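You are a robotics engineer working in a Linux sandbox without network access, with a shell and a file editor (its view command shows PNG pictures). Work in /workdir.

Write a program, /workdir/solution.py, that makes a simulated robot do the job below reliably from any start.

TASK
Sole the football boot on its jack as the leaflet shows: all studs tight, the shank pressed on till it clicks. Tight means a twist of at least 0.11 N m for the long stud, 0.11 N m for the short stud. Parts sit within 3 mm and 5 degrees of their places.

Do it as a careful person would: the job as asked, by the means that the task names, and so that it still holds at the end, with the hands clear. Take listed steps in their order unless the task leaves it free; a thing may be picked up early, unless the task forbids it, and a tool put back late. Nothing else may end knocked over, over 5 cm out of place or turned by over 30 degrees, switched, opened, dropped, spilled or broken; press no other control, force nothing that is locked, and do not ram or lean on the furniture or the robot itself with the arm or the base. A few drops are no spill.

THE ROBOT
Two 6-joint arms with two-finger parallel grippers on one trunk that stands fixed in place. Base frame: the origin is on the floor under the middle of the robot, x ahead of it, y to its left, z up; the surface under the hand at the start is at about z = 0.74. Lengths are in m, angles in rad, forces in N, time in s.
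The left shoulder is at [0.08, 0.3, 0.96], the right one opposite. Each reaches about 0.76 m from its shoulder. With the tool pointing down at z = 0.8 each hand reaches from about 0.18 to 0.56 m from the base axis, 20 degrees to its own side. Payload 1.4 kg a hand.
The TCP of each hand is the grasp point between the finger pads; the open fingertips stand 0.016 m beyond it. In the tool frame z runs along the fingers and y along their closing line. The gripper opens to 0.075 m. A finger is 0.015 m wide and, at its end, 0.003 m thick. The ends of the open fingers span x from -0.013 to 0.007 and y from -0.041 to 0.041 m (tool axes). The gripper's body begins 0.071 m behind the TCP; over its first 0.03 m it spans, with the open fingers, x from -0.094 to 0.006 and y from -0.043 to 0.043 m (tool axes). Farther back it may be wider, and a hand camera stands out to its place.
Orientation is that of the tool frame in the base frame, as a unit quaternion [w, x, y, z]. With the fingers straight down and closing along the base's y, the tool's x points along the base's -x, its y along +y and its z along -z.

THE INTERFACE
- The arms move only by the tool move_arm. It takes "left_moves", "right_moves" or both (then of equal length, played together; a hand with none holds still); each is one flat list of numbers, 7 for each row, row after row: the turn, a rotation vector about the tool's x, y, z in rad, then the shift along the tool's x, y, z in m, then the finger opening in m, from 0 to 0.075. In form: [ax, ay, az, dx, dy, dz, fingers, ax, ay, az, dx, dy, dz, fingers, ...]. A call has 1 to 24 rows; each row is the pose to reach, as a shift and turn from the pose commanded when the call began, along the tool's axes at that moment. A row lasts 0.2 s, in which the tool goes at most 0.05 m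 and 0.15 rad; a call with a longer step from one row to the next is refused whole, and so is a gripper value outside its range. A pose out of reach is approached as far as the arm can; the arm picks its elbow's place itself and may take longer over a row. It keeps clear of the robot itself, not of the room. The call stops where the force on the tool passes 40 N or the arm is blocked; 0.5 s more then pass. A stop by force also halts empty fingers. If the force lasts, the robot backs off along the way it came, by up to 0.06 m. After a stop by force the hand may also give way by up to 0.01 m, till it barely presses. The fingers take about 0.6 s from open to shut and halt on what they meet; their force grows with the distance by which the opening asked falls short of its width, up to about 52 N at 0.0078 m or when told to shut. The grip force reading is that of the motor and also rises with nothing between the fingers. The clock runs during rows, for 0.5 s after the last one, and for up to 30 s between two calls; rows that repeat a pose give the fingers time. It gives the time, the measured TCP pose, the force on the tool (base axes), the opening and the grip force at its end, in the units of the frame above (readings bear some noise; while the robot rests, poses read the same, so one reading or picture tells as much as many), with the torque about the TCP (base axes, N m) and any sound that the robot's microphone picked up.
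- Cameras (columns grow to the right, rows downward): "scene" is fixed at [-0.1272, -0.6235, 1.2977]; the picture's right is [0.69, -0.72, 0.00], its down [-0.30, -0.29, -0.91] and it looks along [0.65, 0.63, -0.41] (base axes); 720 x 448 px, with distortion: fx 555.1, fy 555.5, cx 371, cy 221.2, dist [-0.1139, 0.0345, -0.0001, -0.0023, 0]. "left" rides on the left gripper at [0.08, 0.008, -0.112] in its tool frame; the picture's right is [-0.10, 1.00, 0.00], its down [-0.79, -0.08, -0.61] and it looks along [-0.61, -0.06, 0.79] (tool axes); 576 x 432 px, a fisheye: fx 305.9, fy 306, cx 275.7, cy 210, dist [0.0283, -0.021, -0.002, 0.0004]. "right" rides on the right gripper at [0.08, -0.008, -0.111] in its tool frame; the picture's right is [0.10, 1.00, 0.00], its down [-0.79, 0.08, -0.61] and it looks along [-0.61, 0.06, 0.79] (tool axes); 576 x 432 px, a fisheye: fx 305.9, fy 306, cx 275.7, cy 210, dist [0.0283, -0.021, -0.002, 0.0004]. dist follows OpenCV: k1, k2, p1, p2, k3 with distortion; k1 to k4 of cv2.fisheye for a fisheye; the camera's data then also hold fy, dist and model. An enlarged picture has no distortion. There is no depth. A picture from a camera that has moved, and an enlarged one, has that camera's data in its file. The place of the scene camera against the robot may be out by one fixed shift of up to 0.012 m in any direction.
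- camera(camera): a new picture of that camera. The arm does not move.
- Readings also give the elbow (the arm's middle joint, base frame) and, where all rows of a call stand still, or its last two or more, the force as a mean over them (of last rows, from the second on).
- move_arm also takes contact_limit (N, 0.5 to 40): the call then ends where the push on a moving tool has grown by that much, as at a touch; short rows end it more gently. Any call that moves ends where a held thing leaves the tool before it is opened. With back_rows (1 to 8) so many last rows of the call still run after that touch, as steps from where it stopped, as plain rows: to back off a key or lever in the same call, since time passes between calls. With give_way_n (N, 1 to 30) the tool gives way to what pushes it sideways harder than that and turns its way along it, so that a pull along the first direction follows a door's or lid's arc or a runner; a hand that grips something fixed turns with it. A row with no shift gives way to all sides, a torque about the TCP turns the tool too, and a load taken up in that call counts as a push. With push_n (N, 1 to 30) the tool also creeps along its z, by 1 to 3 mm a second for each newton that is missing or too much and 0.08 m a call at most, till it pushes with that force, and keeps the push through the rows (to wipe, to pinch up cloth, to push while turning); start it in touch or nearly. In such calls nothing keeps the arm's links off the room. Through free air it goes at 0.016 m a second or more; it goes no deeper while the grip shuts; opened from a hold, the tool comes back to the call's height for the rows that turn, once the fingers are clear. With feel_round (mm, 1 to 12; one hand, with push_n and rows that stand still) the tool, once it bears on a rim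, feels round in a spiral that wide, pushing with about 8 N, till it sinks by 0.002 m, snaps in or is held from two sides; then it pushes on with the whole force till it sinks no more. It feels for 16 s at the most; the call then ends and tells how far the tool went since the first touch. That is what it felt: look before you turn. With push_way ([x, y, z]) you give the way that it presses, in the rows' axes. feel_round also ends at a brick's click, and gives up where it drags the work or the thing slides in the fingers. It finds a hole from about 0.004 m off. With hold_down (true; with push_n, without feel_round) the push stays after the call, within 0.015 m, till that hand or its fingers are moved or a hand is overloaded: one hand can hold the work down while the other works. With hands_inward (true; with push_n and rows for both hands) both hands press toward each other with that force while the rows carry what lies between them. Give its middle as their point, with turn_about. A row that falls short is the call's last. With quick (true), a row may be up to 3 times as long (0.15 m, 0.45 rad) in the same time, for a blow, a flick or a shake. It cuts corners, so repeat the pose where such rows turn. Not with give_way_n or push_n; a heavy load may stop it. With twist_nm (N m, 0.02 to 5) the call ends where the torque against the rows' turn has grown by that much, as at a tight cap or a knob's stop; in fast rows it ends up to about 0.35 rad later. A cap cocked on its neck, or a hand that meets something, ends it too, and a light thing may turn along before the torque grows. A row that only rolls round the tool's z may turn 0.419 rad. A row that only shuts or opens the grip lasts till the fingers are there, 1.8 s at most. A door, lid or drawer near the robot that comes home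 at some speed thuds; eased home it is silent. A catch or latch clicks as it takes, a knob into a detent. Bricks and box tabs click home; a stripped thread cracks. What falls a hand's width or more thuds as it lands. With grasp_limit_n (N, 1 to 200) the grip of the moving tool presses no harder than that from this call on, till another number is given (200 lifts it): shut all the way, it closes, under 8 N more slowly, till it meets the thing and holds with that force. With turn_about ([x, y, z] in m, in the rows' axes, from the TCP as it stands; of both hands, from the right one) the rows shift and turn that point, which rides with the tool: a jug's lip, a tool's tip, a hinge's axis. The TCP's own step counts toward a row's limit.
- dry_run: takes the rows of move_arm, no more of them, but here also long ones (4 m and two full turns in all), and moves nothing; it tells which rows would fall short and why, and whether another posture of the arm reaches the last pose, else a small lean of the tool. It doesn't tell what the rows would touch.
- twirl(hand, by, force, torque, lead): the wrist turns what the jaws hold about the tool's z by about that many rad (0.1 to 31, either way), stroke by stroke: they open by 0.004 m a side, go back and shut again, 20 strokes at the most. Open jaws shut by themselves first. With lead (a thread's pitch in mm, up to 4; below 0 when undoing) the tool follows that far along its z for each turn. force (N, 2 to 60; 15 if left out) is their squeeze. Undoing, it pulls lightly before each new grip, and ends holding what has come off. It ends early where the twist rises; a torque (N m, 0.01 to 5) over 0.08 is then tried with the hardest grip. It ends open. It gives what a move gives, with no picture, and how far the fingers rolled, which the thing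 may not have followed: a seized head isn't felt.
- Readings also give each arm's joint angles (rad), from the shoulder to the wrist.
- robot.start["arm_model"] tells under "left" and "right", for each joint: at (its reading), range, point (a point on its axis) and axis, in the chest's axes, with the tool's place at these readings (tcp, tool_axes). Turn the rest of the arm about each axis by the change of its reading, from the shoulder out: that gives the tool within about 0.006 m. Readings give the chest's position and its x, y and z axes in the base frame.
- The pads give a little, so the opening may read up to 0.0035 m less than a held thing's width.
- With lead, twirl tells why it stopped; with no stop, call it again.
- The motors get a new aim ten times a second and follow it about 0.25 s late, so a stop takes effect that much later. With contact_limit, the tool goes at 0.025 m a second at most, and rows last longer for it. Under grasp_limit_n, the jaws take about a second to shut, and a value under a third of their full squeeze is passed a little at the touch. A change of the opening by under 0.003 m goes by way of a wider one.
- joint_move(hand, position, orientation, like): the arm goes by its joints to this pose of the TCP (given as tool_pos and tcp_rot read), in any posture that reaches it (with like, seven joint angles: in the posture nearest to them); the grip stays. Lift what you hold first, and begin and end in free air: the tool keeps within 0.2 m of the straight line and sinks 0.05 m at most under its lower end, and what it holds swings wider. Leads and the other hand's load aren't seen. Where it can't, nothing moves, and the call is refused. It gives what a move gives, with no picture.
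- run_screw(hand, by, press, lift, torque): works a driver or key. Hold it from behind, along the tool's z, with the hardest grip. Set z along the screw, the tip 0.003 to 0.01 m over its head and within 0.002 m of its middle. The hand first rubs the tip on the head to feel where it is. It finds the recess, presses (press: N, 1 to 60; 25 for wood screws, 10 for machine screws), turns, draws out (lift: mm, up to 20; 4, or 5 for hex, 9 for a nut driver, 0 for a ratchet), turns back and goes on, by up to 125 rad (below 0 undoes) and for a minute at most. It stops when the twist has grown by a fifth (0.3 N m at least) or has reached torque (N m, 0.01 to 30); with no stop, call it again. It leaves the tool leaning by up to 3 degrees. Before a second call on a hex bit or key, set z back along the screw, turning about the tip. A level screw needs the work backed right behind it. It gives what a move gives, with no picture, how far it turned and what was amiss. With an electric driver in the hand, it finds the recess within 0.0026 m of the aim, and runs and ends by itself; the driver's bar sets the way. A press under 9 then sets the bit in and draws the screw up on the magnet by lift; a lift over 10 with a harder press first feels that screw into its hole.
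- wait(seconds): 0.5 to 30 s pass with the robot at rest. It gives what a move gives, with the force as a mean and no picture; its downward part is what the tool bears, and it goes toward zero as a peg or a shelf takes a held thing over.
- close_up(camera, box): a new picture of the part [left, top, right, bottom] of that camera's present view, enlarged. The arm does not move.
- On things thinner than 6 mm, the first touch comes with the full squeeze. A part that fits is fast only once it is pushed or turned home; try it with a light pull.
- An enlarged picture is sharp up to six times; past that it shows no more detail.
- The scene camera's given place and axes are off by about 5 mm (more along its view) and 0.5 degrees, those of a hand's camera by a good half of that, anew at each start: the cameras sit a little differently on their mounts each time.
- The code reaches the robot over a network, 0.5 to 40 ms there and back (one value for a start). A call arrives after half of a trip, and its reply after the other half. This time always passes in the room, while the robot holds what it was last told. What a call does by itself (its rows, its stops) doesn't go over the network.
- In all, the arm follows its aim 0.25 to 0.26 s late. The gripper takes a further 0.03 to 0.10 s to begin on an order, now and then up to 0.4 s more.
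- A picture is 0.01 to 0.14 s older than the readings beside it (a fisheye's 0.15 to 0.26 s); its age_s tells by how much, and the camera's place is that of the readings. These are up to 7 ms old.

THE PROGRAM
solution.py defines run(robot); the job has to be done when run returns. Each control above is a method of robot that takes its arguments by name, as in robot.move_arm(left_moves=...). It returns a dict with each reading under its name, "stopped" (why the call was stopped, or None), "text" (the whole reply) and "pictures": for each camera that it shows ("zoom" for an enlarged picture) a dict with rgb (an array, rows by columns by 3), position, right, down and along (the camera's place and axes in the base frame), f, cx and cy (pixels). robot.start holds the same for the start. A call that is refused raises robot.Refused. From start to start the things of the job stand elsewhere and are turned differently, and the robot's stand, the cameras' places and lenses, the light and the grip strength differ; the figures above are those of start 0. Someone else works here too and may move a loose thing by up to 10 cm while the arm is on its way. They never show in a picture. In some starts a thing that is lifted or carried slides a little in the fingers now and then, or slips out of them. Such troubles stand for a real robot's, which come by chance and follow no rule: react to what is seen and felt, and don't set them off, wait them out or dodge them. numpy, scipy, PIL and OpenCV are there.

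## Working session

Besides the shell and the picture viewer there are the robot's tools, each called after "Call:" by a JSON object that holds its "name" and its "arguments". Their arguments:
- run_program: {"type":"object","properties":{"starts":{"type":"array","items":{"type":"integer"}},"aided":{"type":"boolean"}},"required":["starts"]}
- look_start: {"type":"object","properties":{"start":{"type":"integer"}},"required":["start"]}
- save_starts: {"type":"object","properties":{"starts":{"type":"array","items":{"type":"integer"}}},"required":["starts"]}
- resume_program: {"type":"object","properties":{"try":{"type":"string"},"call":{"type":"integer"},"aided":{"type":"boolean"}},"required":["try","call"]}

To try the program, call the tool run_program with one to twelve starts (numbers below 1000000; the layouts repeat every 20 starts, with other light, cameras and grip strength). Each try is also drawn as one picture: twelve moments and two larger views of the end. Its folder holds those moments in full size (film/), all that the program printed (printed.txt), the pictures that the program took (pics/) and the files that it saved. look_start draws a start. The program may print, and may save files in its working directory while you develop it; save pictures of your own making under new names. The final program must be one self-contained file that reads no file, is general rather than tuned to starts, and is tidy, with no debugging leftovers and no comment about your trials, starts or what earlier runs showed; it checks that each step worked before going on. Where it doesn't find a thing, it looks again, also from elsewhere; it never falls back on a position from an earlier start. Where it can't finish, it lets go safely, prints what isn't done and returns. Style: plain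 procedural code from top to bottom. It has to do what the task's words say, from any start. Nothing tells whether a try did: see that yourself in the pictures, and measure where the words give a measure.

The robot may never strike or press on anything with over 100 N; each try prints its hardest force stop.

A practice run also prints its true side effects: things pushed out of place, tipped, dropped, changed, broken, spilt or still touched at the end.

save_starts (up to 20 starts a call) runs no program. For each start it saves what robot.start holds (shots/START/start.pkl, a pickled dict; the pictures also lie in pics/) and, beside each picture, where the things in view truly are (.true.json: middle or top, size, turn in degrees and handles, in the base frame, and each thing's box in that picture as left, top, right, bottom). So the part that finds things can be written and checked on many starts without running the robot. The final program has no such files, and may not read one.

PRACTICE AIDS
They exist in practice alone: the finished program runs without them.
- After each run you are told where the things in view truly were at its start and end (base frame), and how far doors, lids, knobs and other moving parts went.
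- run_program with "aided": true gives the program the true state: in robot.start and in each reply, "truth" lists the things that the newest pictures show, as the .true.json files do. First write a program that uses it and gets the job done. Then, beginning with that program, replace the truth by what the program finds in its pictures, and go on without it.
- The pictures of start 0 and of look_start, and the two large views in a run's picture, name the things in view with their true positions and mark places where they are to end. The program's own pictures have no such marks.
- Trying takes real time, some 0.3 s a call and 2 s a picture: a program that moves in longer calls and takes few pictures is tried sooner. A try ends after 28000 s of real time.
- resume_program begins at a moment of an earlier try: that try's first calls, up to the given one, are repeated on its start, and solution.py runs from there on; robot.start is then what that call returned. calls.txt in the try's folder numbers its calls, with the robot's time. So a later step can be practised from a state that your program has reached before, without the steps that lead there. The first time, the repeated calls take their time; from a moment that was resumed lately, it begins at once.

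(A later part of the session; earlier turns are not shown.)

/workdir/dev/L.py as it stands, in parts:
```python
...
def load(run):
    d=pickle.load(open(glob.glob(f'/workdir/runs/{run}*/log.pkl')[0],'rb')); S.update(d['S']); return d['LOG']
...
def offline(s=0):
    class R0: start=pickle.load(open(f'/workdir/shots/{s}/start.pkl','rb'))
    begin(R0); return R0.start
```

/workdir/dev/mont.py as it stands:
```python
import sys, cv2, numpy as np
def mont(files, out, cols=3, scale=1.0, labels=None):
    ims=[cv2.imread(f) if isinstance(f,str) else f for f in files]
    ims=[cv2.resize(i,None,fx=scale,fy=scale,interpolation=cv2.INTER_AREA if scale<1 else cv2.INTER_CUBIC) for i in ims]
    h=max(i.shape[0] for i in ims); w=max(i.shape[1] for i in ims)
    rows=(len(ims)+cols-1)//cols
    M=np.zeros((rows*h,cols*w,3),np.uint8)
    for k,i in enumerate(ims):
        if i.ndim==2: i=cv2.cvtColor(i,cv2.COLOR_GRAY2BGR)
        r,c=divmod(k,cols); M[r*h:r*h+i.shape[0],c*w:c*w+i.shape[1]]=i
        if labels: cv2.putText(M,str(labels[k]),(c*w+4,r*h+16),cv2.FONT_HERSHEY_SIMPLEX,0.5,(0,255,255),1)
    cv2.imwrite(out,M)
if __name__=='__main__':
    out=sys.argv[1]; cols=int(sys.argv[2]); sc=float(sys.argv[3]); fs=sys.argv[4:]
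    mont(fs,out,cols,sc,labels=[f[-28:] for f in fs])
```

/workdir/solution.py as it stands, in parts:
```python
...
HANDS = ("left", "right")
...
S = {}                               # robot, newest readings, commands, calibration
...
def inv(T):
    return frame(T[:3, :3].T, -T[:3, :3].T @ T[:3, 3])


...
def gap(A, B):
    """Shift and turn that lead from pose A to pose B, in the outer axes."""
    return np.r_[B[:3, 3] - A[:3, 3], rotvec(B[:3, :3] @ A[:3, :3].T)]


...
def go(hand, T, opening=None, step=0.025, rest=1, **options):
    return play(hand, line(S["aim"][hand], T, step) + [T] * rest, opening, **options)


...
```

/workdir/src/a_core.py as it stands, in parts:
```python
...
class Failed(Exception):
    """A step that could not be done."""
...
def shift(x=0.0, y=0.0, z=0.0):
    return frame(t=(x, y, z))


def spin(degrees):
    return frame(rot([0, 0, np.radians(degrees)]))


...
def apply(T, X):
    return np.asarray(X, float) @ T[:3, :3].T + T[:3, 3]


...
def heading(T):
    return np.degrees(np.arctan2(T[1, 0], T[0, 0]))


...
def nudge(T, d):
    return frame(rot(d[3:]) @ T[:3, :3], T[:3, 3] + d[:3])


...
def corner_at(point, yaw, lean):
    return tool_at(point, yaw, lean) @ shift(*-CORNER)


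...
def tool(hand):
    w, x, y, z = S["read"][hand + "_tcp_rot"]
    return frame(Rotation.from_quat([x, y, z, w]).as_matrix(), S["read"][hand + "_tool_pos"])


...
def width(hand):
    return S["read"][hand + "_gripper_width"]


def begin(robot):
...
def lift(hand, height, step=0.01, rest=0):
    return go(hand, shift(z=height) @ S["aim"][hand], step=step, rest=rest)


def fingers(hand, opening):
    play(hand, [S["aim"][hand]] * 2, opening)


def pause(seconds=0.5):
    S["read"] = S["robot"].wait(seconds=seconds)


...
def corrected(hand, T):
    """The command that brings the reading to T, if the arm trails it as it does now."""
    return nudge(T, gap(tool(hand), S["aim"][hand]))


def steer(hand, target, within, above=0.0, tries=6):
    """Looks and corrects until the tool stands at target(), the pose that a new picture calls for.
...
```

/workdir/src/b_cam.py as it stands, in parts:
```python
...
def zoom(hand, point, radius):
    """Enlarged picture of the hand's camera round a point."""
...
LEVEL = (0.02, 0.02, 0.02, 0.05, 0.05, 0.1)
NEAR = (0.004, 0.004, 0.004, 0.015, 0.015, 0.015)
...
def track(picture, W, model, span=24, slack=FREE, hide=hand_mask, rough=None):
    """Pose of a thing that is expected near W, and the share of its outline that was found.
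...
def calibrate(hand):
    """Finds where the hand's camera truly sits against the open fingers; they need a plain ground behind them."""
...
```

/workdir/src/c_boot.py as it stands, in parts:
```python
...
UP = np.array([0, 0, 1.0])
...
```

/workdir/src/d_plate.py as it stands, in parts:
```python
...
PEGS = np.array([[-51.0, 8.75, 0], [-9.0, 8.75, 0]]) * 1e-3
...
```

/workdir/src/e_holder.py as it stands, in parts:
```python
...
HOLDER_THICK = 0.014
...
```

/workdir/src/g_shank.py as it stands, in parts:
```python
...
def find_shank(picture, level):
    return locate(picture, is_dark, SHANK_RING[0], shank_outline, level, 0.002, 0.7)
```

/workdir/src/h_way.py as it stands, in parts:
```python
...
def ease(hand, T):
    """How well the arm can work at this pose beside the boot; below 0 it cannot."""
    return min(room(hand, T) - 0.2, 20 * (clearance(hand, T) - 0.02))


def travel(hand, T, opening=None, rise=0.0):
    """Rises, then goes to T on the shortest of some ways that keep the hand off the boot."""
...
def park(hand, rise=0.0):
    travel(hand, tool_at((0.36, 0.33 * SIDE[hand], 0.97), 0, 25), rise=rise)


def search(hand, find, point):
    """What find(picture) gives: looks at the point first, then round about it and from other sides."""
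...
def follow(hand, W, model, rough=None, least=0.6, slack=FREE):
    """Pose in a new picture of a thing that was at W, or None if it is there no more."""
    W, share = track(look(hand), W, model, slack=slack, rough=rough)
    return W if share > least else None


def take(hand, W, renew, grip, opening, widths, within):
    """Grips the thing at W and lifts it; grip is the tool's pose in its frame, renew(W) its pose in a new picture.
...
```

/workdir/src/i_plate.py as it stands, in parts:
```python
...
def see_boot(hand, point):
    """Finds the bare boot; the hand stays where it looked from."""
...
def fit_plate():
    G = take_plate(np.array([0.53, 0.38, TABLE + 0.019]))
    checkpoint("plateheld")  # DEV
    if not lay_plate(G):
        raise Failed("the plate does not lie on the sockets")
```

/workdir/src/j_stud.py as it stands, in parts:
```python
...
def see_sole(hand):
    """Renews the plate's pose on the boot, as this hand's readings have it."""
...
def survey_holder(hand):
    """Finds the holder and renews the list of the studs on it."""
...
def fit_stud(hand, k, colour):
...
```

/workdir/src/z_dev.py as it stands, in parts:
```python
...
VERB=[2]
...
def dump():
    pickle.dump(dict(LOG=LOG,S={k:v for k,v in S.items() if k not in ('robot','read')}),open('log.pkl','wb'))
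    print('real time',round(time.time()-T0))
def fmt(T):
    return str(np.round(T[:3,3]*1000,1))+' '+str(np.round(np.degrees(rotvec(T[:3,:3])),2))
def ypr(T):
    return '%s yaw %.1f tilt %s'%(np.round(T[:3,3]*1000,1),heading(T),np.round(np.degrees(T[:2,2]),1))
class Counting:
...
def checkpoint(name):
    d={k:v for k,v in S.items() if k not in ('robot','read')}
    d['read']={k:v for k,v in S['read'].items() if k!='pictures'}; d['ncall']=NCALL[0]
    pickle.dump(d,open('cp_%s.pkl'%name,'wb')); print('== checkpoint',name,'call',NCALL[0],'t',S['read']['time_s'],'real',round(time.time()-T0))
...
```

```bash
cd /workdir && cat src/h_way.py src/i_plate.py src/j_stud.py src/z_dev.py build.sh; cat dev/L.py
```

```text
# ---------------------------------------------------------------- ways, searches and grips

TABLE = 0.74
HULL = np.array([*product([0.006], (-0.041, 0, 0.041), [0.016]),
                 *product((0.006, -0.04), (-0.045, 0.045), [-0.03]),
                 *product((0.006, -0.044, -0.094), (-0.05, 0, 0.05), (-0.071, -0.1)),
                 *product((-0.01, -0.044, -0.08), (-0.035, 0, 0.035), (-0.14, -0.18, -0.22)),
                 *product((0.05, 0.092), (-0.02, 0.02), (-0.1, -0.13))])


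def clearance(hand, T):
    """How far the hand at this pose stays from the boot and its studs."""
    W = S["boot"].get(hand, S["boot"].get(OTHER[hand]))
    if W is None:
        return 1.0
    X = apply(inv(W) @ T, HULL)
    edge, out = (a[::4, :2] for a in PLATE_RING)
    nearest = np.linalg.norm(X[:, None, :2] - edge, axis=2).argmin(1)
    beside = ((X[:, :2] - edge[nearest]) * out[nearest]).sum(1)
    return np.maximum(beside - 0.008, X[:, 2] - 0.019).min()


def ease(hand, T):
    """How well the arm can work at this pose beside the boot; below 0 it cannot."""
    return min(room(hand, T) - 0.2, 20 * (clearance(hand, T) - 0.02))


def travel(hand, T, opening=None, rise=0.0):
    """Rises, then goes to T on the shortest of some ways that keep the hand off the boot."""
    A = shift(z=rise) @ S["aim"][hand]
    need = min(0.03, clearance(hand, A), clearance(hand, T)) - 0.004
    middle = nudge(A, gap(A, T) / 2)
    detours = product((0, -0.05, -0.1, -0.15), (0, 0.06 * SIDE[hand]), (0, 0.04, 0.08, 0.13, 0.18))
    for detour in sorted(detours, key=np.linalg.norm):
        via = shift(*detour) @ middle
        way = line(A, via) + line(via, T) if any(detour) else line(A, T)
        if min(clearance(hand, P) for P in way) >= need and room(hand, via) > 0:
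            first = line(S["aim"][hand], A, 0.02) if rise else []
            if rise or np.abs(gap(A, T)).max() > 1e-4:
                return play(hand, first + way + [T] * 3, opening)
            return True
    raise Failed(f"the {hand} hand finds no way round the boot")


def park(hand, rise=0.0):
    travel(hand, tool_at((0.36, 0.33 * SIDE[hand], 0.97), 0, 25), rise=rise)


def search(hand, find, point):
    """What find(picture) gives: looks at the point first, then round about it and from other sides."""
    around = sorted(product((0, -0.1, 0.1), (0, 0.13, -0.13)), key=np.linalg.norm)
    for turn, (x, y) in [(0, around[0]), (-25, around[0]), (25, around[0])] + [(0, step) for step in around[1:]]:
        spot = np.asarray(point) + [x, y, 0]
        for elevation, distance in ((55, 0.28), (45, 0.27), (36, 0.28), (30, 0.33)):
            T = viewing(spot, bearing(hand, spot) + turn, elevation, distance)
            if ease(hand, T) > 0:
                travel(hand, T, OPEN)
                found = find(look(hand))
                if found is not None:
                    return found
                break
    return None


def follow(hand, W, model, rough=None, least=0.6, slack=FREE):
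    """Pose in a new picture of a thing that was at W, or None if it is there no more."""
    W, share = track(look(hand), W, model, slack=slack, rough=rough)
    return W if share > least else None


def take(hand, W, renew, grip, opening, widths, within):
    """Grips the thing at W and lifts it; grip is the tool's pose in its frame, renew(W) its pose in a new picture.

    Returns the thing's pose in the tool's axes, or None with the hand open above the place.
    """
    seen = [W]

    def target():
        seen.append(renew(seen[-1]))
        return None if seen[-1] is None else seen[-1] @ grip

    travel(hand, shift(z=0.04) @ W @ grip, opening)
    if steer(hand, target, within, above=0.012) is not None:
        G = inv(tool(hand)) @ seen[-1]
        G[1, 3] = inv(grip)[1, 3]
        fingers(hand, 0)
        if widths[0] < width(hand) < widths[1] and lift(hand, 0.045) and width(hand) > widths[0]:
            return G
        fingers(hand, opening)
    lift(hand, 0.04, 0.02)
    return None


# ---------------------------------------------------------------- step 2: the plate

PLATE_GRIP = corner_at((-0.033, 0.008, -0.004), 4.6, 40)


def see_boot(hand, point):
    """Finds the bare boot; the hand stays where it looked from."""
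    for turn, elevation, distance in ((0, 32, 0.28), (-15, 38, 0.28), (15, 30, 0.32), (0, 45, 0.3), (0, 28, 0.38)):
        travel(hand, viewing(point, -43 * SIDE[hand] + turn, elevation, distance), OPEN)
        W = find_sockets(look(hand), point[2])
        if W is not None:
            W, share = track(zoom(hand, W[:3, 3], 0.13), W, socket_outline, 3)
            if share > 0.5:
                S["boot"][hand] = W
                return
    raise Failed("the boot is not found")


def take_plate(point):
    """The left hand picks the plate up by its waist."""
    for attempt in range(4):
        W = search("left", lambda picture: find_plate(picture, point[2]), point)
        if W is None:
            raise Failed("the plate is not found")
        point = W[:3, 3]
        G = take("left", W, lambda W: follow("left", W, plate_outline, plate_rim), PLATE_GRIP, OPEN, (0.05, 0.064), 0.0016)
        W = None if G is None else follow("left", tool("left") @ G, plate_outline, plate_rim)
        if W is not None:
            return inv(tool("left")) @ W
    raise Failed("the plate cannot be gripped")


def plate_on_boot(W):
    """The plate's pose, expected near W, as the right camera sees it."""
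    picture = zoom("right", S["boot"]["right"][:3, 3], 0.15)
    W, share = track(picture, W, plate_outline, rough=plate_rim)
    print(" plate on boot", fmt(inv(S["boot"]["right"]) @ W), round(share, 2))  # DEV
    return W if share > 0.6 else None


def seated(W):
    D = inv(S["boot"]["right"]) @ W
    return np.abs(apply(D, SOCKETS) - SOCKETS).max(0) @ [0.25, 0.25, 1] < 0.0022


def lay_plate(G):
    """The left hand lays the held plate over the sockets, guided by the right camera. True once it lies home."""
    boot = S["boot"]["right"]
    link = [boot @ inv(S["boot"]["left"])]      # from the left hand's readings to the right hand's

    def over_boot(height):
        W = plate_on_boot(link[-1] @ tool("left") @ G)
        if W is None:
            return None
        link.append(W @ inv(tool("left") @ G))
        return inv(link[-1]) @ boot @ shift(z=height) @ inv(G)

    over = corrected("left", S["boot"]["left"] @ shift(z=0.04) @ inv(G))
    if not (lift("left", over[2, 3] + 0.01 - S["aim"]["left"][2, 3], 0.03) and go("left", over, step=0.025, rest=3)):
        return False
    for attempt in range(4):
        if steer("left", lambda: over_boot(0.009), 0.0009) is None:
            return False
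        lift("left", -0.013, 0.003, rest=2)
        if over_boot(0) is not None and seated(link[-1] @ tool("left") @ G):
            break
    fingers("left", OPEN)
    lift("left", 0.04, rest=1)
    W = plate_on_boot(boot)
    return W is not None and seated(W)


def fit_plate():
    G = take_plate(np.array([0.53, 0.38, TABLE + 0.019]))
    checkpoint("plateheld")  # DEV
    if not lay_plate(G):
        raise Failed("the plate does not lie on the sockets")


# ---------------------------------------------------------------- steps 3 and 4: the studs

STUD_WIDTHS = (0.0142, 0.0185)
STUD_GRIP = 0.002            # height of the fingers' corners over the seat
MOUTH = 0.0049               # height of the seat while the spigot stands in a socket's mouth
LOOSE, GENTLE, FIRM = 0.032, 0.014, 0.0105     # finger openings asked for
THREAD = 1950                # degrees from the mouth to the seat


def see_sole(hand):
    """Renews the plate's pose on the boot, as this hand's readings have it."""
    for attempt in range(2):
        picture = look(hand)
        W, share = track(picture, S["boot"][hand], sole_outline, rough=plate_rim)
        if share < 0.65:
            W = find_plate(picture, S["boot"][hand][2, 3])
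        if W is not None:
            S["boot"][hand] = W
            return W
    raise Failed(f"the {hand} camera does not find the boot")


def socket(hand, k):
    return upright(S["boot"][hand], SOCKETS[k])


def see_socket(hand, k):
    see_sole(hand)
    return socket(hand, k)


def survey_holder(hand):
    """Finds the holder and renews the list of the studs on it."""
    def find(picture):
        H = find_holder(picture, TABLE + HOLDER_THICK)
        studs = None if H is None else studs_on(picture, H)
        return None if studs is None else (H, studs)

    found = search(hand, find, S["holder"][:3, 3])
    if found is None:
        raise Failed("the stud holder is not found")
    S["holder"], S["stock"] = found
    print(" stock", [(c, np.round(X[:2], 3).tolist()) for c, X in S["stock"]])  # DEV


def best_stud(hand, colour):
    """Place, heading and lean for the easiest grip on a stud of this colour, or None if none is in reach."""
    best = (0, None)
    for (kind, X), lean, turn in product(S["stock"], (40, 45), (0, -15, 15, -30, 30)):
        if kind == colour:
            yaw = bearing(hand, X) + turn
            score = min(ease(hand, corner_at(X + height * UP, yaw, lean)) for height in (0, 0.05))
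            score = min(score, 0.7) * (1 - abs(turn) / 300) * (1 if lean == 40 else 0.5)
            best = max(best, (score, (X, yaw, lean)), key=lambda b: b[0])
    return best[1]


def take_stud(hand, colour):
    """Picks a stud from the holder. Returns its pose in the tool's axes, or None if none is in this hand's reach."""
    for attempt in range(4):
        survey_holder(hand)
        choice = best_stud(hand, colour)
        if choice is None:
            return None
        X, yaw, lean = choice
        place = apply(inv(S["holder"]), X)
        grip = inv(S["holder"]) @ upright(S["holder"], place) @ corner_at((0.001, 0, STUD_GRIP), yaw, lean)
        G = take(hand, S["holder"], lambda H: follow(hand, H, holder_outline), grip, 0.04, STUD_WIDTHS, 0.0015)
        if G is not None:
            S["stock"] = [stud for stud in S["stock"] if stud[1] is not X]
            return facing(G @ shift(*place))
    raise Failed(f"a {colour} stud cannot be gripped")


def facing(G):
    """A held stud's frame, midway between the fingers and headed like the hand."""
    ahead = unit(np.cross([0, 1.0, 0], G[:3, 2]))
    R = np.c_[ahead, np.cross(G[:3, 2], ahead), G[:3, 2]]
    return frame(R, G[:3, 3] * [1, 0, 1])


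def swing_range(hand, k):
    """Highest and lowest heading at which the hand can turn a stud in this socket."""
    middle = 5 * round(bearing(hand, socket(hand, k)[:3, 3]) / 5)
    yaws = [yaw for yaw in range(middle - 70, middle + 71, 5) if room(hand, socket(hand, k) @ stud_grip(yaw)) > 0.2]
    if len(yaws) < 8:
        raise Failed(f"the {hand} hand has no room to turn a stud")
    return max(yaws), min(yaws)


def stud_grip(yaw):
    return corner_at((0, 0, 0.0025), yaw, 40)


def swing(A, B, start, stop, grip, step, height=0.0):
    """Tool poses that turn about a stud from one heading to another, while its frame drifts from A to B."""
    parts = np.linspace(0, 1, int(np.ceil(abs(stop - start) / step)) + 1)[1:]
    return [nudge(A, gap(A, B) * f) @ shift(z=height * min(1, 3 * f, 4 * (1 - f))) @ spin(start + (stop - start) * f) @ grip
            for f in parts]


def close_look(hand, k, offset=None):
    """Enlarged picture of a socket, with its camera's pose in the socket's frame, and the bore's offset in the plate."""
    picture = zoom(hand, socket(hand, k)[:3, 3] + 0.004 * UP, 0.04)
    W, share = track(picture, S["boot"][hand], sole_outline, 8, NEAR)
    if share > 0.6:
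        S["boot"][hand] = W
    else:
        see_sole(hand)
    K = socket(hand, k)
    if offset is None:
        bore, share, _ = fit([picture], K, bore_outline, (4, 3, 2, 1.5), (0.001, 0.001, 1e-5, 1e-5, 1e-5, 1e-5))
        offset = inv(K) @ bore if share > 0.6 else np.eye(4)
        print("  bore", hand, fmt(offset), round(share, 2))  # DEV
    return seen_from(K @ offset, picture), offset


def measure_stud(hand, k, G):
    """Both cameras find the spigot over the socket. Returns the stud's pose there and in the hand, and the bore's offset."""
    own, offset = close_look(hand, k)
    pictures = [own, close_look(OTHER[hand], k)[0]]
    X = sweep(pictures, own["tool"] @ G, spigot_outline, 0.004)
    X, share, _ = fit(pictures, X, spigot_outline, (3, 2, 2), (0.003, 0.003, 0.003, 1e-5, 1e-5, 1e-5))
    print("  spigot", ypr(X), round(share, 2), "slid", np.round((X - own["tool"] @ G)[:3, 3] * 1000, 1))  # DEV
    if share < 0.5:
        X = own["tool"] @ G
    return X, inv(own["tool"]) @ X, offset


def in_mouth(hand, k, G, offset):
    tip = apply(close_look(hand, k, offset)[0]["tool"] @ G, -SPIGOT * UP)
    print("  tip", np.round(tip * 1000, 2))  # DEV
    return np.linalg.norm(tip[:2]) < 0.002 and tip[2] < -0.0006


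def set_in(hand, k, G, yaw):
    """Presses the held stud's spigot into the socket's mouth. Returns its pose in the hand, or None if that fails."""
    watcher = OTHER[hand]
    travel(watcher, viewing(socket(watcher, k)[:3, 3], 75 if watcher == "right" else -58, 18, 0.28), OPEN)
    see_sole(watcher)
    hover = lambda: see_socket(hand, k) @ shift(z=SPIGOT + 0.006) @ spin(yaw) @ inv(G)
    for attempt in range(5):
        back = steer(hand, hover, 0.0025)
        if back is None or width(hand) < STUD_WIDTHS[0]:
            break
        X, G, offset = measure_stud(hand, k, G)
        move = socket(hand, k)[:3, :3] @ (0.0005 * UP - apply(X, -SPIGOT * UP))
        come_down(hand, shift(*move) @ S["aim"][hand], back)
        in_mouth(hand, k, G, offset)  # DEV
        lift(hand, -0.01, 0.0025, rest=2)
        if in_mouth(hand, k, G, offset):
            park(watcher)
            return G
        lift(hand, 0.02, rest=2)
    park(watcher)
    return None


def carry_over(hand, k, G, yaw):
    """Brings the held stud over a socket at this heading and returns the socket's frame as seen from there."""
    travel(hand, socket(hand, k) @ shift(z=0.035) @ spin(yaw) @ inv(G))
    return see_socket(hand, k)


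def screw_home(hand, k, high, low, end, turned):
    """Turns a started stud stroke by stroke until the fingers slip on it; end is the socket's frame at the low heading."""
    grip = stud_grip(0)
    travel(hand, socket(hand, k) @ shift(z=0.035) @ stud_grip(high), 0.04, rise=0.03)
    if steer(hand, lambda: see_socket(hand, k) @ stud_grip(high), 0.002, above=0.012) is None:
        raise Failed("the fingers do not get round a stud")
    start = S["aim"][hand] @ inv(stud_grip(high))
    end = shift(z=start[2, 3] - socket(hand, k)[2, 3]) @ end
    twists, tight, way_back = [], 0, []
    while tight < 2:
        if turned > 2 * THREAD:
            raise Failed("a stud does not get tight")
        squeeze = GENTLE if len(twists) < 2 else FIRM
        turn = [start @ stud_grip(high)] + swing(start, end, high, low, grip, 12)
        play(hand, way_back + turn, [LOOSE] * len(way_back) + [squeeze] * len(turn), quick=True)
        twist = S["read"][hand + "_ft_torque"][2]
        gripped = STUD_WIDTHS[0] < width(hand) < STUD_WIDTHS[1]
        tight = tight + 1 if gripped and len(twists) > 3 and twist > np.median(twists) + 0.13 else 0
        twists.append(twist)
        turned += high - low
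        way_back = [S["aim"][hand]] + swing(end, start, low, high, grip, 22, 0.004) + [start @ stud_grip(high)]
        if tight < 2 and (len(twists) % 4 == 1 or not gripped):
            play(hand, way_back + way_back[-1:] * 2, LOOSE, quick=True)
            miss = gap(tool(hand), see_socket(hand, k) @ stud_grip(high))
            print("   miss", np.round(miss * 1000, 1))  # DEV
            start, end, way_back = nudge(start, 0.6 * miss), nudge(end, 0.6 * miss), []
    print(" twists", twists, "turned", turned)  # DEV
    fingers(hand, LOOSE)
    lift(hand, 0.045, 0.015)
    if turned < 0.8 * THREAD:
        raise Failed("a stud jams before it is home")


def relay_stud(colour, k):
    """The right hand stands a stud in a free socket for the left hand to pick up."""
    park("left")
    G = take_stud("right", colour)
    if G is None:
        raise Failed(f"no {colour} stud is in reach")
    yaw = bearing("right", socket("right", k)[:3, 3])
    carry_over("right", k, G, yaw)
    if set_in("right", k, G, yaw) is None:
        raise Failed("a stud does not go into its socket")
    return hand_on(k)


def hand_on(k):
    lift("right", 0.006, 0.003)
    fingers("right", 0.04)
    park("right", rise=0.04)
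    grip = corner_at((0.001, 0, MOUTH + STUD_GRIP), bearing("left", socket("left", k)[:3, 3]), 40)
    G = take("left", socket("left", k), lambda K: see_socket("left", k), grip, 0.04, STUD_WIDTHS, 0.0015)
    return None if G is None else facing(G @ shift(z=MOUTH))


def start_and_screw(hand, k, G):
    high, low = swing_range(hand, k)
    yaw = min(high, low + 70)
    print(" range", high, low)  # DEV
    end = carry_over(hand, k, G, low)
    carry_over(hand, k, G, yaw)
    G = set_in(hand, k, G, yaw)
    if G is None:
        raise Failed("a stud does not go into its socket")
    checkpoint(f"in{k}")  # DEV
    pressed = S["aim"][hand] @ G @ spin(-yaw)
    turn = swing(pressed, nudge(pressed, gap(socket(hand, k), end)), yaw, low, inv(G), 7)
    play(hand, turn + turn[-1:])
    in_mouth(hand, k, G, np.eye(4))  # DEV
    lift(hand, 0.006, 0.003)
    fingers(hand, 0.04)
    S["empty"].remove(k)
    screw_home(hand, k, high, low, end, yaw - low)
    checkpoint(f"home{k}")  # DEV


def fit_stud(hand, k, colour):
    park(OTHER[hand])
    G = take_stud(hand, colour) if hand == "right" or best_stud(hand, colour) else None
    if G is None and hand == "left":
        G = relay_stud(colour, 3)
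    if G is None:
        raise Failed(f"no {colour} stud is in reach")
    start_and_screw(hand, k, G)


import pickle, time
np.set_printoptions(suppress=True, linewidth=220)
LOG=[]; T0=time.time(); NCALL=[0]
def extra(r):
    return [l for l in r['text'].split('\n') if not l.startswith(('time_s','left_','right_','chest','left joints','right joints'))]
VERB=[2]
def lag(hand):
    return np.linalg.solve(forward(hand, joints(hand))[1], gap(tool(hand), S['aim'][hand]))
def trace(h,options=None):
    if not VERB[0] and not extra(S['read']): return
    r=S['read']; e=gap(S['aim'][h],tool(h))
    print(h[0],'t=%.1f'%r['time_s'],'err',np.round(e[:3]*1000,1),'lag',np.round(lag(h)*1000).astype(int),'F',r[h+'_contact_force'],'T',r[h+'_ft_torque'],'w',r[h+'_gripper_width'],r[h+'_finger_force'],*extra(r))
def keep(p):
    LOG.append(dict({k:v for k,v in p.items() if k!='layers'},name=S.get('tag',''),read={k:v for k,v in S['read'].items() if k not in('pictures','text')},aim=dict(S['aim'])))
def dump():
    pickle.dump(dict(LOG=LOG,S={k:v for k,v in S.items() if k not in ('robot','read')}),open('log.pkl','wb'))
    print('real time',round(time.time()-T0))
def fmt(T):
    return str(np.round(T[:3,3]*1000,1))+' '+str(np.round(np.degrees(rotvec(T[:3,:3])),2))
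def ypr(T):
    return '%s yaw %.1f tilt %s'%(np.round(T[:3,3]*1000,1),heading(T),np.round(np.degrees(T[:2,2]),1))
class Counting:
    def __init__(s,r,n=0): s.r=r; s.start=r.start; s.Refused=r.Refused; NCALL[0]=n
    def __getattr__(s,k):
        f=getattr(s.r,k)
        def g(**a):
            NCALL[0]+=1
            return f(**a)
        return g
def checkpoint(name):
    d={k:v for k,v in S.items() if k not in ('robot','read')}
    d['read']={k:v for k,v in S['read'].items() if k!='pictures'}; d['ncall']=NCALL[0]
    pickle.dump(d,open('cp_%s.pkl'%name,'wb')); print('== checkpoint',name,'call',NCALL[0],'t',S['read']['time_s'],'real',round(time.time()-T0))
def restore(robot,run,name):
    import glob
    S.update(pickle.load(open(glob.glob('/workdir/runs/%s*/cp_%s.pkl'%(run,name))[0],'rb'))); S['robot']=Counting(robot,S['ncall'])
def truth(name):
    return [t for t in S['read'].get('truth',[]) if t['name']==name]
#!/bin/bash
cat src/[a-y]_*.py src/z_dev.py "$@" > solution.py
import sys,glob; sys.path.insert(0,'/workdir/dev')
exec(''.join(open(f).read() for f in sorted(glob.glob('/workdir/src/[a-z]_*.py'))))
from mont import mont
def load(run):
    d=pickle.load(open(glob.glob(f'/workdir/runs/{run}*/log.pkl')[0],'rb')); S.update(d['S']); return d['LOG']
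def dev(p):
    r,g,b=cv2.split(p['rgb'].astype(np.float32)); q=develop({k:v for k,v in p.items()},'scene'); p=dict(p,layers=q['layers'])
    if 'read' in p: S['read']=p['read']
    return p
def overlay(p,O=None,k=2,mask=None,pts=None,crop=None):
    im=p['rgb'][:,:,::-1].copy()
    if mask is not None: im[mask>0]=(im[mask>0]*.7+np.array([60,0,0])).astype(np.uint8)
    o=np.zeros(2)
    if crop is not None:
        c,hw=crop; hw=np.broadcast_to(hw,2); o=np.clip(np.round(c-hw),0,np.array(im.shape[1::-1])-2*hw).astype(int); im=im[o[1]:o[1]+2*hw[1],o[0]:o[0]+2*hw[0]]
    im=cv2.resize(im,None,fx=k,fy=k,interpolation=cv2.INTER_CUBIC)
    if O is not None:
        for q in pixels(p,O[:,:3]): cv2.circle(im,tuple(((q-o+.5)*k-.5).round().astype(int).clip(-9999,9999)),1,(255,255,0),-1)
    if pts is not None:
        for q in pts: cv2.circle(im,tuple(((q-o+.5)*k-.5).round().astype(int).clip(-9999,9999)),2,(255,0,255),-1)
    return im
def offline(s=0):
    class R0: start=pickle.load(open(f'/workdir/shots/{s}/start.pkl','rb'))
    begin(R0); return R0.start
```

```bash
cd /workdir && ls; ls dev; ls runs; ls exp 2>/dev/null; nproc; free -g
```

```text
build.sh
dev
old
pics
runs
shots
solution.py
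src
start0
L.py
a1.py
a2.py
a3.py
a4.py
a5.py
a6.py
a7.py
a8.py
e1.py
e10.py
e11.py
e12.py
e13.py
e13h.py
e14.py
e15.py
e16.py
e16h.py
e17.py
e18.py
e2.py
e3.py
e4.py
e5.py
e6.py
e6h.py
e7.py
e8.py
e9.py
f1.py
f2.py
g1.py
g2.py
g3.py
h1.py
h2.py
h3.py
h4.py
h5.py
h6.py
h7.py
h8.py
k1.py
k2.py
kin.py
lib0.py
m1.png
m2.png
mont.py
off.py
plate.pkl
sh.py
show.py
t1.py
t2.py
t3.py
t4.py
t5.py
vis0.py
002_start8
003_start0
004_start0
005_start0
006_start0
007_start0
008_start0
009_start0
010_start0
011_start0
012_start0
013_start0
014_start0
015_start0
016_start0
017_start0
018_start0
019_start0
020_start0
021_start0
022_start0
023_start0
024_start0
025_start1
025_start2
025_start3
025_start4
025_start5
025_start6
025_start7
025_start9
2
               total        used        free      shared  buff/cache   available
Mem:               3           0           3           0           0           3
Swap:              0           0           0
```

View /workdir/start0/pics/000_scene.png

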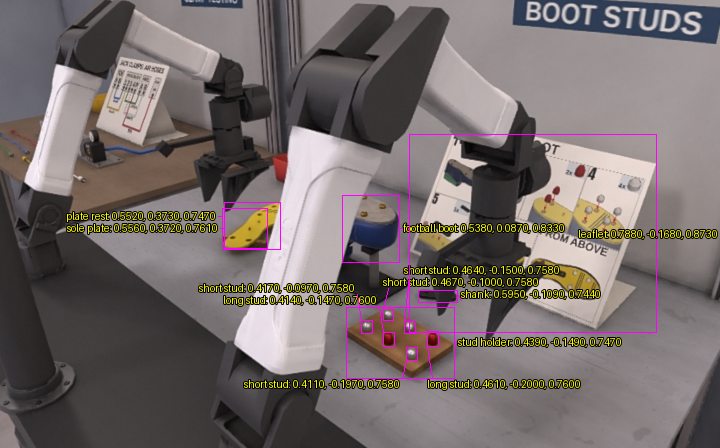

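```bash
cd /workdir && cat dev/e13.py dev/e15.py dev/e18.py; cat shots/0/*scene*.true.json | head -80; ls shots shots/0
```

```text
def run(robot):
    restore(robot,'017','hover'); h='right'
    back=run_up(h,tool(h)); print('back',back*1000)
    come_down(h,shift(z=.003)@S['aim'][h],back)
    X=both(h)
    for k in range(2):
        pause(.5); X=where(h)
    X=both(h)
    for k in range(8):
        tip=apply(X,[0,0,-.006])
        if tip[2]<-.0015: break
        come_down(h,shift(*S['W'][:3,:3]@np.r_[-tip[:2]*(1 if k<2 else .7),-tip[2]-.0025 if k==0 else 0])@S['aim'][h],back)
        X=where(h); zoom('left',apply(S['WL'],SOCKETS[5])+[0,0,.004],.025)
    checkpoint('landed')
    for k in range(3):
        go(h,shift(z=-.003)@S['aim'][h],rest=3); where(h); zoom('left',apply(S['WL'],SOCKETS[5])+[0,0,.004],.025)
    checkpoint('in')
    dump()
def run(robot):
    restore(robot,'020','turned'); h='right'
    K=S['W']@shift(*SOCKETS[5]); G=S['G'].copy()
    A0=S['aim'][h]; y0=heading(A0@G); print('y0',y0)
    hi,lo=165,75
    base=K@shift(z=.005)@spin(y0-heading(K))@inv(G)
    def nominal(y): return K@spin(y-79)@inv(K)@base
    cA=np.zeros(6); cB=gap(nominal(79),A0); cB[2]+=.008; cA[2]=cB[2]
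    def path(a,b,n): return [nudge(nominal(y),cB+(cA-cB)*(y-lo)/(hi-lo)) for y in np.linspace(a,b,n+1)[1:]]
    def see(y,z):
        p=sock(h,'W',5,hide=hand_mask); X=p['tool']@G; print('  hand',ypr(X))
        want=shift(z=z)@spin(y)
        d=gap(X,want); return np.r_[S['W'][:3,:3]@d[:3],S['W'][:3,:3]@d[3:]]
    play(h,[A0]*2,.034)
    z=.005
    for k in range(10):
        P=path(lo,hi,12); play(h,P+P[-1:]*2,.034)
        d=see(hi,z); cA+=d*(1 if k==0 else .7)
        if k==0:
            P=path(lo,hi,12); play(h,P[-2:-5:-1]+P[-3:]+P[-1:]*2,.034); cA+=see(hi,z)*.7
        A=S['aim'][h]; P=path(hi,lo,12)
        play(h,[A]*2+P+P[-1:],0.0)
        where(h)
        zoom('left',apply(S['WL'],SOCKETS[5])+[0,0,.004],.025)
        play(h,P[-1:]*3,.034)
        cB+=.7*see(lo,z)
        print(k,np.round(cA*1000),np.round(cB*1000))
    S.update(cA=cA,cB=cB,base=base,K=K)
    checkpoint('ten')
    dump()
def run(robot):
    robot=Counting(robot); begin(robot); pause(); print('clock',time.time())
    for h in HANDS: calibrate(h)
    h='right'
    S['tag']='holder'
    go(h,tool_at((.42,-.2,.98),20,30)); print(S['read'].keys(), S['read']['pictures'].keys())
    go(h,viewing((.47,-.14,.754),15,55,.30),rest=3)
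    p=look(h); H=find_holder(p,.75)
    if H is not None: zoom(h,H[:3,3],.1)
    S['tag']='shank'
    go(h,viewing((.575,-.155,.748),10,45,.24),rest=3)
    look(h); zoom(h,np.array([.575,-.155,.748]),.11)
    print('clock',time.time())
    dump()
shots:
0
1
10
11
12
13
14
15
16
17
18
19
2
3
4
5
6
7
8
9

shots/0:
pics
start.pklcat: 'shots/0/*scene*.true.json': No such file or directory
```

```bash
cd /workdir && cat > src/k_shank.py <<'EOF'


# ---------------------------------------------------------------- step 5: the shank
# It lies within the right hand's reach and the pegs within the left's, so it changes hands on the table.

SHANK_LEVEL = TABLE + SHANK_THICK
ON_PEGS = shift(*PEGS.mean(0) + SHANK_THICK * UP)
PEG_HEIGHT = 0.0073
BY_ENDS, BY_SIDES = (0.064, 0.073), (0.017, 0.025)       # finger openings that hold it


def shank_grip(turn, lean):
    return spin(turn) @ corner_at((-0.003, 0, 0.002 - SHANK_THICK), 0, lean)


def ease_at(hand, T):
    return min(ease(hand, T), ease(hand, shift(z=0.05) @ T))


def best_shank_grip(hand, W):
    """Score, heading in the shank's frame, slant to that heading and lean of the easiest grip.

    The left hand takes it by its ends; a slanting grip by the sides turns it straight.
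    """
    if hand == "left":
        grips = product((90, -90), [0], (30, 35))
    else:
        grips = [*product((0, 180), range(-40, 41, 10), (35, 42, 48)), *product((90, -90), [0], (35, 42, 48))]
    return max((min(ease_at(hand, W @ shank_grip(turn + slant, lean)), 0.4) * (1 - abs(slant) / 100 - abs(turn % 180) / 200 - lean / 300),
                turn, slant, lean) for turn, slant, lean in grips)


def take_shank(hand, point):
    """Picks the shank from the table. Returns its pose in the tool's axes, or None if it is out of this hand's reach."""
    for attempt in range(4):
        W = search(hand, lambda picture: find_shank(picture, SHANK_LEVEL), point)
        if W is None:
            raise Failed("the shank is not found")
        point = S["shank"] = W[:3, 3]
        score, turn, slant, lean = best_shank_grip(hand, W)
        print(" shank", ypr(W), "grip", round(score, 2), turn, slant, lean)  # DEV
        if score < 0:
            return None
        widths = BY_ENDS if turn % 180 else BY_SIDES
        renew = lambda W: follow(hand, W, shank_outline, shank_rim, slack=LEVEL)
        if take(hand, W, renew, shank_grip(turn + slant, lean), OPEN, widths, 0.0011 if turn % 180 else 0.002) is not None:
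            return inv(shank_grip(turn, lean))
    raise Failed("the shank cannot be gripped")


def pass_shank(G):
    """The right hand lays the held shank on a free spot where the left hand can take it."""
    def score(W):
        free = np.linalg.norm(np.maximum(np.abs(apply(inv(S["holder"]), W[:3, 3])[:2]) - [0.075, 0.05], 0))
        return min(ease_at("right", W @ inv(G)), best_shank_grip("left", W)[0] * 2, 5 * (free - 0.06))

    spots = [shift(0.38, y, SHANK_LEVEL) @ spin(yaw - heading(inv(G)) + 180) for y in (0.06, 0.12, 0.18) for yaw in range(0, 76, 15)]
    W = max(spots, key=score)
    print(" spot", ypr(W), score(W))  # DEV
    travel("right", shift(z=0.04) @ W @ inv(G), rise=0.03)
    go("right", corrected("right", shift(z=-0.012) @ W @ inv(G)), step=0.006, rest=2)
    fingers("right", min(width("right") + 0.025, OPEN))
    park("right", rise=0.05)
    S["shank"] = W[:3, 3]


def shank_on_plate(G):
    """The held shank's pose against its place on the pegs, and in the tool's axes."""
    picture = zoom("left", (tool("left") @ G)[:3, 3], 0.085)
    W, share = track(picture, S["boot"]["left"], sole_outline, 12, NEAR, rough=plate_rim)
    X, share2 = track(picture, picture["tool"] @ G, shank_outline, 8, (0.004, 0.004, 0.004, 0.05, 0.03, 0.05), rough=shank_rim)
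    print("  shank", ypr(inv(W @ ON_PEGS) @ X), round(share, 2), round(share2, 2), "in hand", fmt(inv(G) @ inv(picture["tool"]) @ X))  # DEV
    return inv(W @ ON_PEGS) @ X, inv(picture["tool"]) @ X
EOF
cat > src/m_run.py <<'EOF'


# ---------------------------------------------------------------- the job

def prepare():
    pause()
    for hand in HANDS:
        calibrate(hand)
    for hand in HANDS:
        lift(hand, 0.08, 0.03)
    for hand in HANDS:
        see_boot(hand, np.array([0.54, 0.09, 0.905]))
    S["holder"] = shift(0.44, -0.15, TABLE + HOLDER_THICK)
    S["shank"] = np.array([0.57, -0.15, SHANK_LEVEL])
EOF
cat > dev/k3.py <<'EOF'
exec(open('/workdir/dev/L.py').read())
import json
for s in range(20):
    offline(s)
    f=glob.glob(f'/workdir/shots/{s}/pics/*scene*.true.json')[0]
    tr=json.load(open(f))
    if s==0: print(tr if isinstance(tr,list) else tr.keys())
    break
EOF
python dev/k3.py; cat dev/k2.py
```

```text
dict_keys(['time_s', 'things'])
from L import *
import json
def best(hand,P,lean,yaws,m=.08):
    r=[room(hand,corner_at(P,y,lean)) for y in yaws]; ok=[y for y,a in zip(yaws,r) if a>m]
    return '%s(%.2f)'%((int(min(ok)),int(max(ok))) if ok else '-',max(r))
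offline(0); W=shift(.538,.087,.908)@spin(-90)
print(S['arm']['left']['range'])
for hand in HANDS:
  for k in range(6):
    print(hand,k,*['L%d %s'%(l,best(hand,apply(W,SOCKETS[k])+[0,0,.003],l,np.arange(-120,121,5))) for l in (30,35,40,45,50)])
  print(hand,'pegs',*['L%d %s'%(l,best(hand,apply(W,PEGS.mean(0))+[0,0,.003],l,np.arange(-120,121,5))) for l in (20,25,30,35,40,45,50,55,60)])
for s in range(20):
    offline(s); th=[t for c in('left','right','scene') for t in json.load(open(f'/workdir/shots/{s}/pics/000_{c}.true.json'))['things']]
    P=sorted({tuple(t['centre']) for t in th if t['name']=='long stud'})
    Q=sorted({tuple(t['centre']) for t in th if t['name']=='short stud'},key=lambda p:-p[1])
    sh={(tuple(t['centre']),t.get('yaw_deg',t.get('turn'))) for t in th if t['name']=='shank'}
    print(s,sh,'maxy',Q[0])
    for p in P: print('   ',p,*['L%d %s'%(l,best('left',np.r_[p[:2],.756],l,np.arange(-100,1,5))) for l in (30,40,45,50)])
print(th[0])
```

```bash
cd /workdir && cat > dev/k3.py <<'EOF'
from L import *
import json,time
for s in range(20):
    offline(s); th=[t for c in('left','right','scene') for t in json.load(open(f'/workdir/shots/{s}/pics/000_{c}.true.json'))['things']]
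    S['boot']={h:shift(.538,.087,.908)@spin(-90) for h in HANDS}
    t=[t for t in th if t['name']=='shank'][0]; H=[t for t in th if t['name']=='stud holder'][0]
    if s==0: print(t,H)
    yaw=lambda t:t.get('yaw_deg',t.get('turn',t.get('turn_deg')))
    W=shift(*t['centre'][:2],SHANK_LEVEL)@spin(yaw(t)); S['holder']=shift(*H['centre'][:2],.754)@spin(yaw(H))
    t0=time.time(); b=best_shank_grip('right',W); t1=time.time()
    G=inv(shank_grip(b[1],b[3]))
    def score(W):
        free = np.linalg.norm(np.maximum(np.abs(apply(inv(S["holder"]), W[:3, 3])[:2]) - [0.075, 0.05], 0))
        return min(ease_at("right", W @ inv(G)), best_shank_grip("left", W)[0] * 2, 5 * (free - 0.06))
    spots = [shift(0.38, y, SHANK_LEVEL) @ spin(yaw - b[1]) for y in (0.06, 0.12, 0.18) for yaw in range(0, 76, 15)]
    P=max(spots,key=score)
    print(s,ypr(W),np.round(b,2),'%.2f'%(t1-t0),'|',ypr(P),round(score(P),2),np.round(best_shank_grip('left',P),2),'%.2f'%(time.time()-t1))
EOF
cd dev && python k3.py
```

```text
{'name': 'shank', 'centre': [0.595, -0.109, 0.744], 'size': [0.07, 0.022, 0.008], 'yaw': -58.0, 'tilt': 0, 'foot_top_z': [0.74, 0.748], 'box': [35, 254, 53, 277]} {'name': 'stud holder', 'centre': [0.439, -0.149, 0.747], 'size': [0.15, 0.1, 0.014], 'yaw': -93.0, 'tilt': 0, 'foot_top_z': [0.74, 0.754], 'box': [-52, 152, 29, 225]}AttributeError: 'NoneType' object has no attribute 'radians'

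The above exception was the direct cause of the following exception:

Traceback (most recent call last):
  File "/workdir/dev/k3.py", line 9, in <module>
    W=shift(*t['centre'][:2],SHANK_LEVEL)@spin(yaw(t)); S['holder']=shift(*H['centre'][:2],.754)@spin(yaw(H))
                                          ~~~~^^^^^^^^
  File "<string>", line 42, in spin
TypeError: loop of ufunc does not support argument 0 of type NoneType which has no callable radians method
```

```bash
cd /workdir/dev && sed -i "s/yaw=lambda t:.*/yaw=lambda t:t['yaw']/" k3.py && python k3.py
```

```text
{'name': 'shank', 'centre': [0.595, -0.109, 0.744], 'size': [0.07, 0.022, 0.008], 'yaw': -58.0, 'tilt': 0, 'foot_top_z': [0.74, 0.748], 'box': [35, 254, 53, 277]} {'name': 'stud holder', 'centre': [0.439, -0.149, 0.747], 'size': [0.15, 0.1, 0.014], 'yaw': -93.0, 'tilt': 0, 'foot_top_z': [0.74, 0.754], 'box': [-52, 152, 29, 225]}
0 [ 595. -109.  748.] yaw -58.0 tilt [0. 0.] [  0.16 180.   -40.    48.  ] 1.30 | [380.  60. 748.] yaw -180.0 tilt [0. 0.] 0.36 [ 0.18 90.    0.   30.  ] 1.35
1 [630. -87. 748.] yaw -96.0 tilt [0. 0.] [  0.14 180.   -20.    48.  ] 0.89 | [380.  60. 748.] yaw -180.0 tilt [0. 0.] 0.36 [ 0.18 90.    0.   30.  ] 0.93
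2 [ 608. -208.  748.] yaw -82.0 tilt [0. 0.] [  0.22 180.   -30.    42.  ] 0.85 | [380.  60. 748.] yaw -180.0 tilt [0. 0.] 0.36 [ 0.18 90.    0.   30.  ] 1.19
3 [ 525. -128.  748.] yaw -51.0 tilt [0. 0.] [  0.18 180.   -40.    42.  ] 0.85 | [380.  60. 748.] yaw -180.0 tilt [0. 0.] 0.36 [ 0.18 90.    0.   30.  ] 0.95
4 [ 604. -187.  748.] yaw -96.0 tilt [0. 0.] [  0.3 180.  -10.   42. ] 0.74 | [380.  60. 748.] yaw -180.0 tilt [0. 0.] 0.36 [ 0.18 90.    0.   30.  ] 0.93
5 [ 589. -135.  748.] yaw -62.0 tilt [0. 0.] [  0.18 180.   -40.    42.  ] 0.92 | [380.  60. 748.] yaw -180.0 tilt [0. 0.] 0.36 [ 0.18 90.    0.   30.  ] 0.87
6 [ 601. -221.  748.] yaw -83.0 tilt [0. 0.] [  0.23 180.   -30.    35.  ] 0.76 | [380.  60. 748.] yaw -180.0 tilt [0. 0.] 0.36 [ 0.18 90.    0.   30.  ] 0.89
7 [ 599. -195.  748.] yaw -96.0 tilt [0. 0.] [  0.3 180.  -10.   42. ] 0.77 | [380.  60. 748.] yaw -180.0 tilt [0. 0.] 0.36 [ 0.18 90.    0.   30.  ] 0.97
8 [ 605. -177.  748.] yaw -88.0 tilt [0. 0.] [  0.26 180.   -20.    42.  ] 0.79 | [380.  60. 748.] yaw -180.0 tilt [0. 0.] 0.36 [ 0.18 90.    0.   30.  ] 0.94
9 [ 573. -165.  748.] yaw -91.0 tilt [0. 0.] [  0.31 180.   -10.    35.  ] 0.86 | [380.  60. 748.] yaw -180.0 tilt [0. 0.] 0.36 [ 0.18 90.    0.   30.  ] 0.99
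10 [ 606. -135.  748.] yaw -91.0 tilt [0. 0.] [  0.26 180.   -20.    42.  ] 0.80 | [380.  60. 748.] yaw -180.0 tilt [0. 0.] 0.36 [ 0.18 90.    0.   30.  ] 0.95
11 [ 583. -165.  748.] yaw -59.0 tilt [0. 0.] [  0.18 180.   -40.    42.  ] 0.77 | [380.  60. 748.] yaw -180.0 tilt [0. 0.] 0.36 [ 0.18 90.    0.   30.  ] 0.89
12 [ 567. -170.  748.] yaw -83.0 tilt [0. 0.] [  0.28 180.   -10.    48.  ] 0.68 | [380. 120. 748.] yaw -180.0 tilt [0. 0.] 0.36 [ 0.18 90.    0.   30.  ] 0.94
13 [ 634. -217.  748.] yaw -96.0 tilt [0. 0.] [  0.26 180.   -20.    48.  ] 0.79 | [380.  60. 748.] yaw -180.0 tilt [0. 0.] 0.36 [ 0.18 90.    0.   30.  ] 1.04
14 [ 493. -143.  748.] yaw -83.0 tilt [0. 0.] [  0.34 180.     0.    35.  ] 0.77 | [380. 120. 748.] yaw -180.0 tilt [0. 0.] 0.36 [ 0.18 90.    0.   30.  ] 1.26
15 [ 581. -221.  748.] yaw -85.0 tilt [0. 0.] [  0.27 180.   -20.    35.  ] 0.96 | [380.  60. 748.] yaw -180.0 tilt [0. 0.] 0.36 [ 0.18 90.    0.   30.  ] 1.09
16 [ 624. -147.  748.] yaw -63.0 tilt [0. 0.] [ 0.17 90.    0.   35.  ] 0.78 | [380.  60. 748.] yaw -90.0 tilt [0. 0.] 0.36 [ 0.18 90.    0.   30.  ] 0.73
17 [ 497. -176.  748.] yaw -69.0 tilt [0. 0.] [  0.27 180.   -20.    35.  ] 0.56 | [380. 120. 748.] yaw -180.0 tilt [0. 0.] 0.36 [ 0.18 90.    0.   30.  ] 0.86
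18 [ 660. -106.  748.] yaw -102.0 tilt [0. 0.] [  0.22 180.   -30.    48.  ] 0.87 | [380.  60. 748.] yaw -180.0 tilt [0. 0.] 0.36 [ 0.18 90.    0.   30.  ] 0.87
19 [ 536. -175.  748.] yaw -82.0 tilt [0. 0.] [  0.31 180.   -10.    35.  ] 0.57 | [380. 180. 748.] yaw -165.0 tilt [0. 0.] 0.36 [ 0.18 90.    0.   30.  ] 0.95
```

```bash
cd /workdir && python - <<'EOF'
import re
p='src/k_shank.py'; s=open(p).read()
s=s.replace("return inv(shank_grip(turn, lean))","return inv(shank_grip(turn % 180, lean))").replace("for y in (0.06, 0.12, 0.18)","for y in (0.12, 0.18, 0.06)")
s=s.replace('''    return inv(W @ ON_PEGS) @ X, inv(picture["tool"]) @ X
''','''    S["boot"]["left"] = W
    return inv(W @ ON_PEGS) @ X, inv(picture["tool"]) @ X


def over_pegs(G):
    travel("left", S["boot"]["left"] @ ON_PEGS @ shift(z=0.04) @ inv(G), rise=0.03)
    held = [G]

    def hover():
        held.append(shank_on_plate(held[-1])[1])
        return S["boot"]["left"] @ ON_PEGS @ shift(z=PEG_HEIGHT + 0.003) @ inv(held[-1])

    see_sole("left")
    back = steer("left", hover, 0.0008, above=0.004)
    return held[-1], back


def get_shank():
    park("left")
    G = take_shank("right", S["shank"])
    checkpoint("shankR")  # DEV
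    pass_shank(G)
    G = take_shank("left", S["shank"])
    checkpoint("shankL")  # DEV
    G, back = over_pegs(G)
    S["G"], S["back"] = G, back  # DEV
    checkpoint("pegs")  # DEV
    return G
''')
open(p,'w').write(s)
EOF
cat > dev/e19.py <<'EOF'


import os, traceback
def press_test(G):
    VERB[0]=1; h='left'
    S['tag']='press'
    A=tool(h)
    for k in range(4):
        lift(h,-.004,.002,rest=2); D,G=shank_on_plate(G)
    checkpoint('touch')
    A=tool(h)
    for k in range(9):
        e=gap(tool(h),A); e[2]=-.01
        go(h,nudge(S['aim'][h],e),step=.004,rest=2); txt=S['read']['text']
        D,G=shank_on_plate(G)
        if 'click' in txt: print(txt); break
    go(h,tool(h),rest=2)
    fingers(h,OPEN); lift(h,.03); D,G=shank_on_plate(inv(tool(h))@S['boot'][h]@ON_PEGS)
def run(robot):
    robot=Counting(robot); begin(robot); VERB[0]=0
    zero=abs(robot.start['left_tool_pos'][0]-.3973)+abs(robot.start['right_tool_pos'][0]-.3931)<2e-4
    print(os.getcwd(),zero)
    try:
        prepare(); checkpoint('seen')
        fit_plate(); checkpoint('plateon')
        park('left'); survey_holder('right')
        if not zero:
            for hand,k,colour in (('left',0,'red'),('left',1,'red'),('left',2,'silver'),('right',3,'silver'),('right',4,'silver'),('right',5,'silver')):
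                print('#### stud',k); fit_stud(hand,k,colour)
        press_test(get_shank())
        for h in HANDS: park(h,.04)
    except Exception:
        print(traceback.format_exc())
    dump()
EOF
./build.sh dev/e19.py && python -c "import solution"
```

```text
(no output)
```

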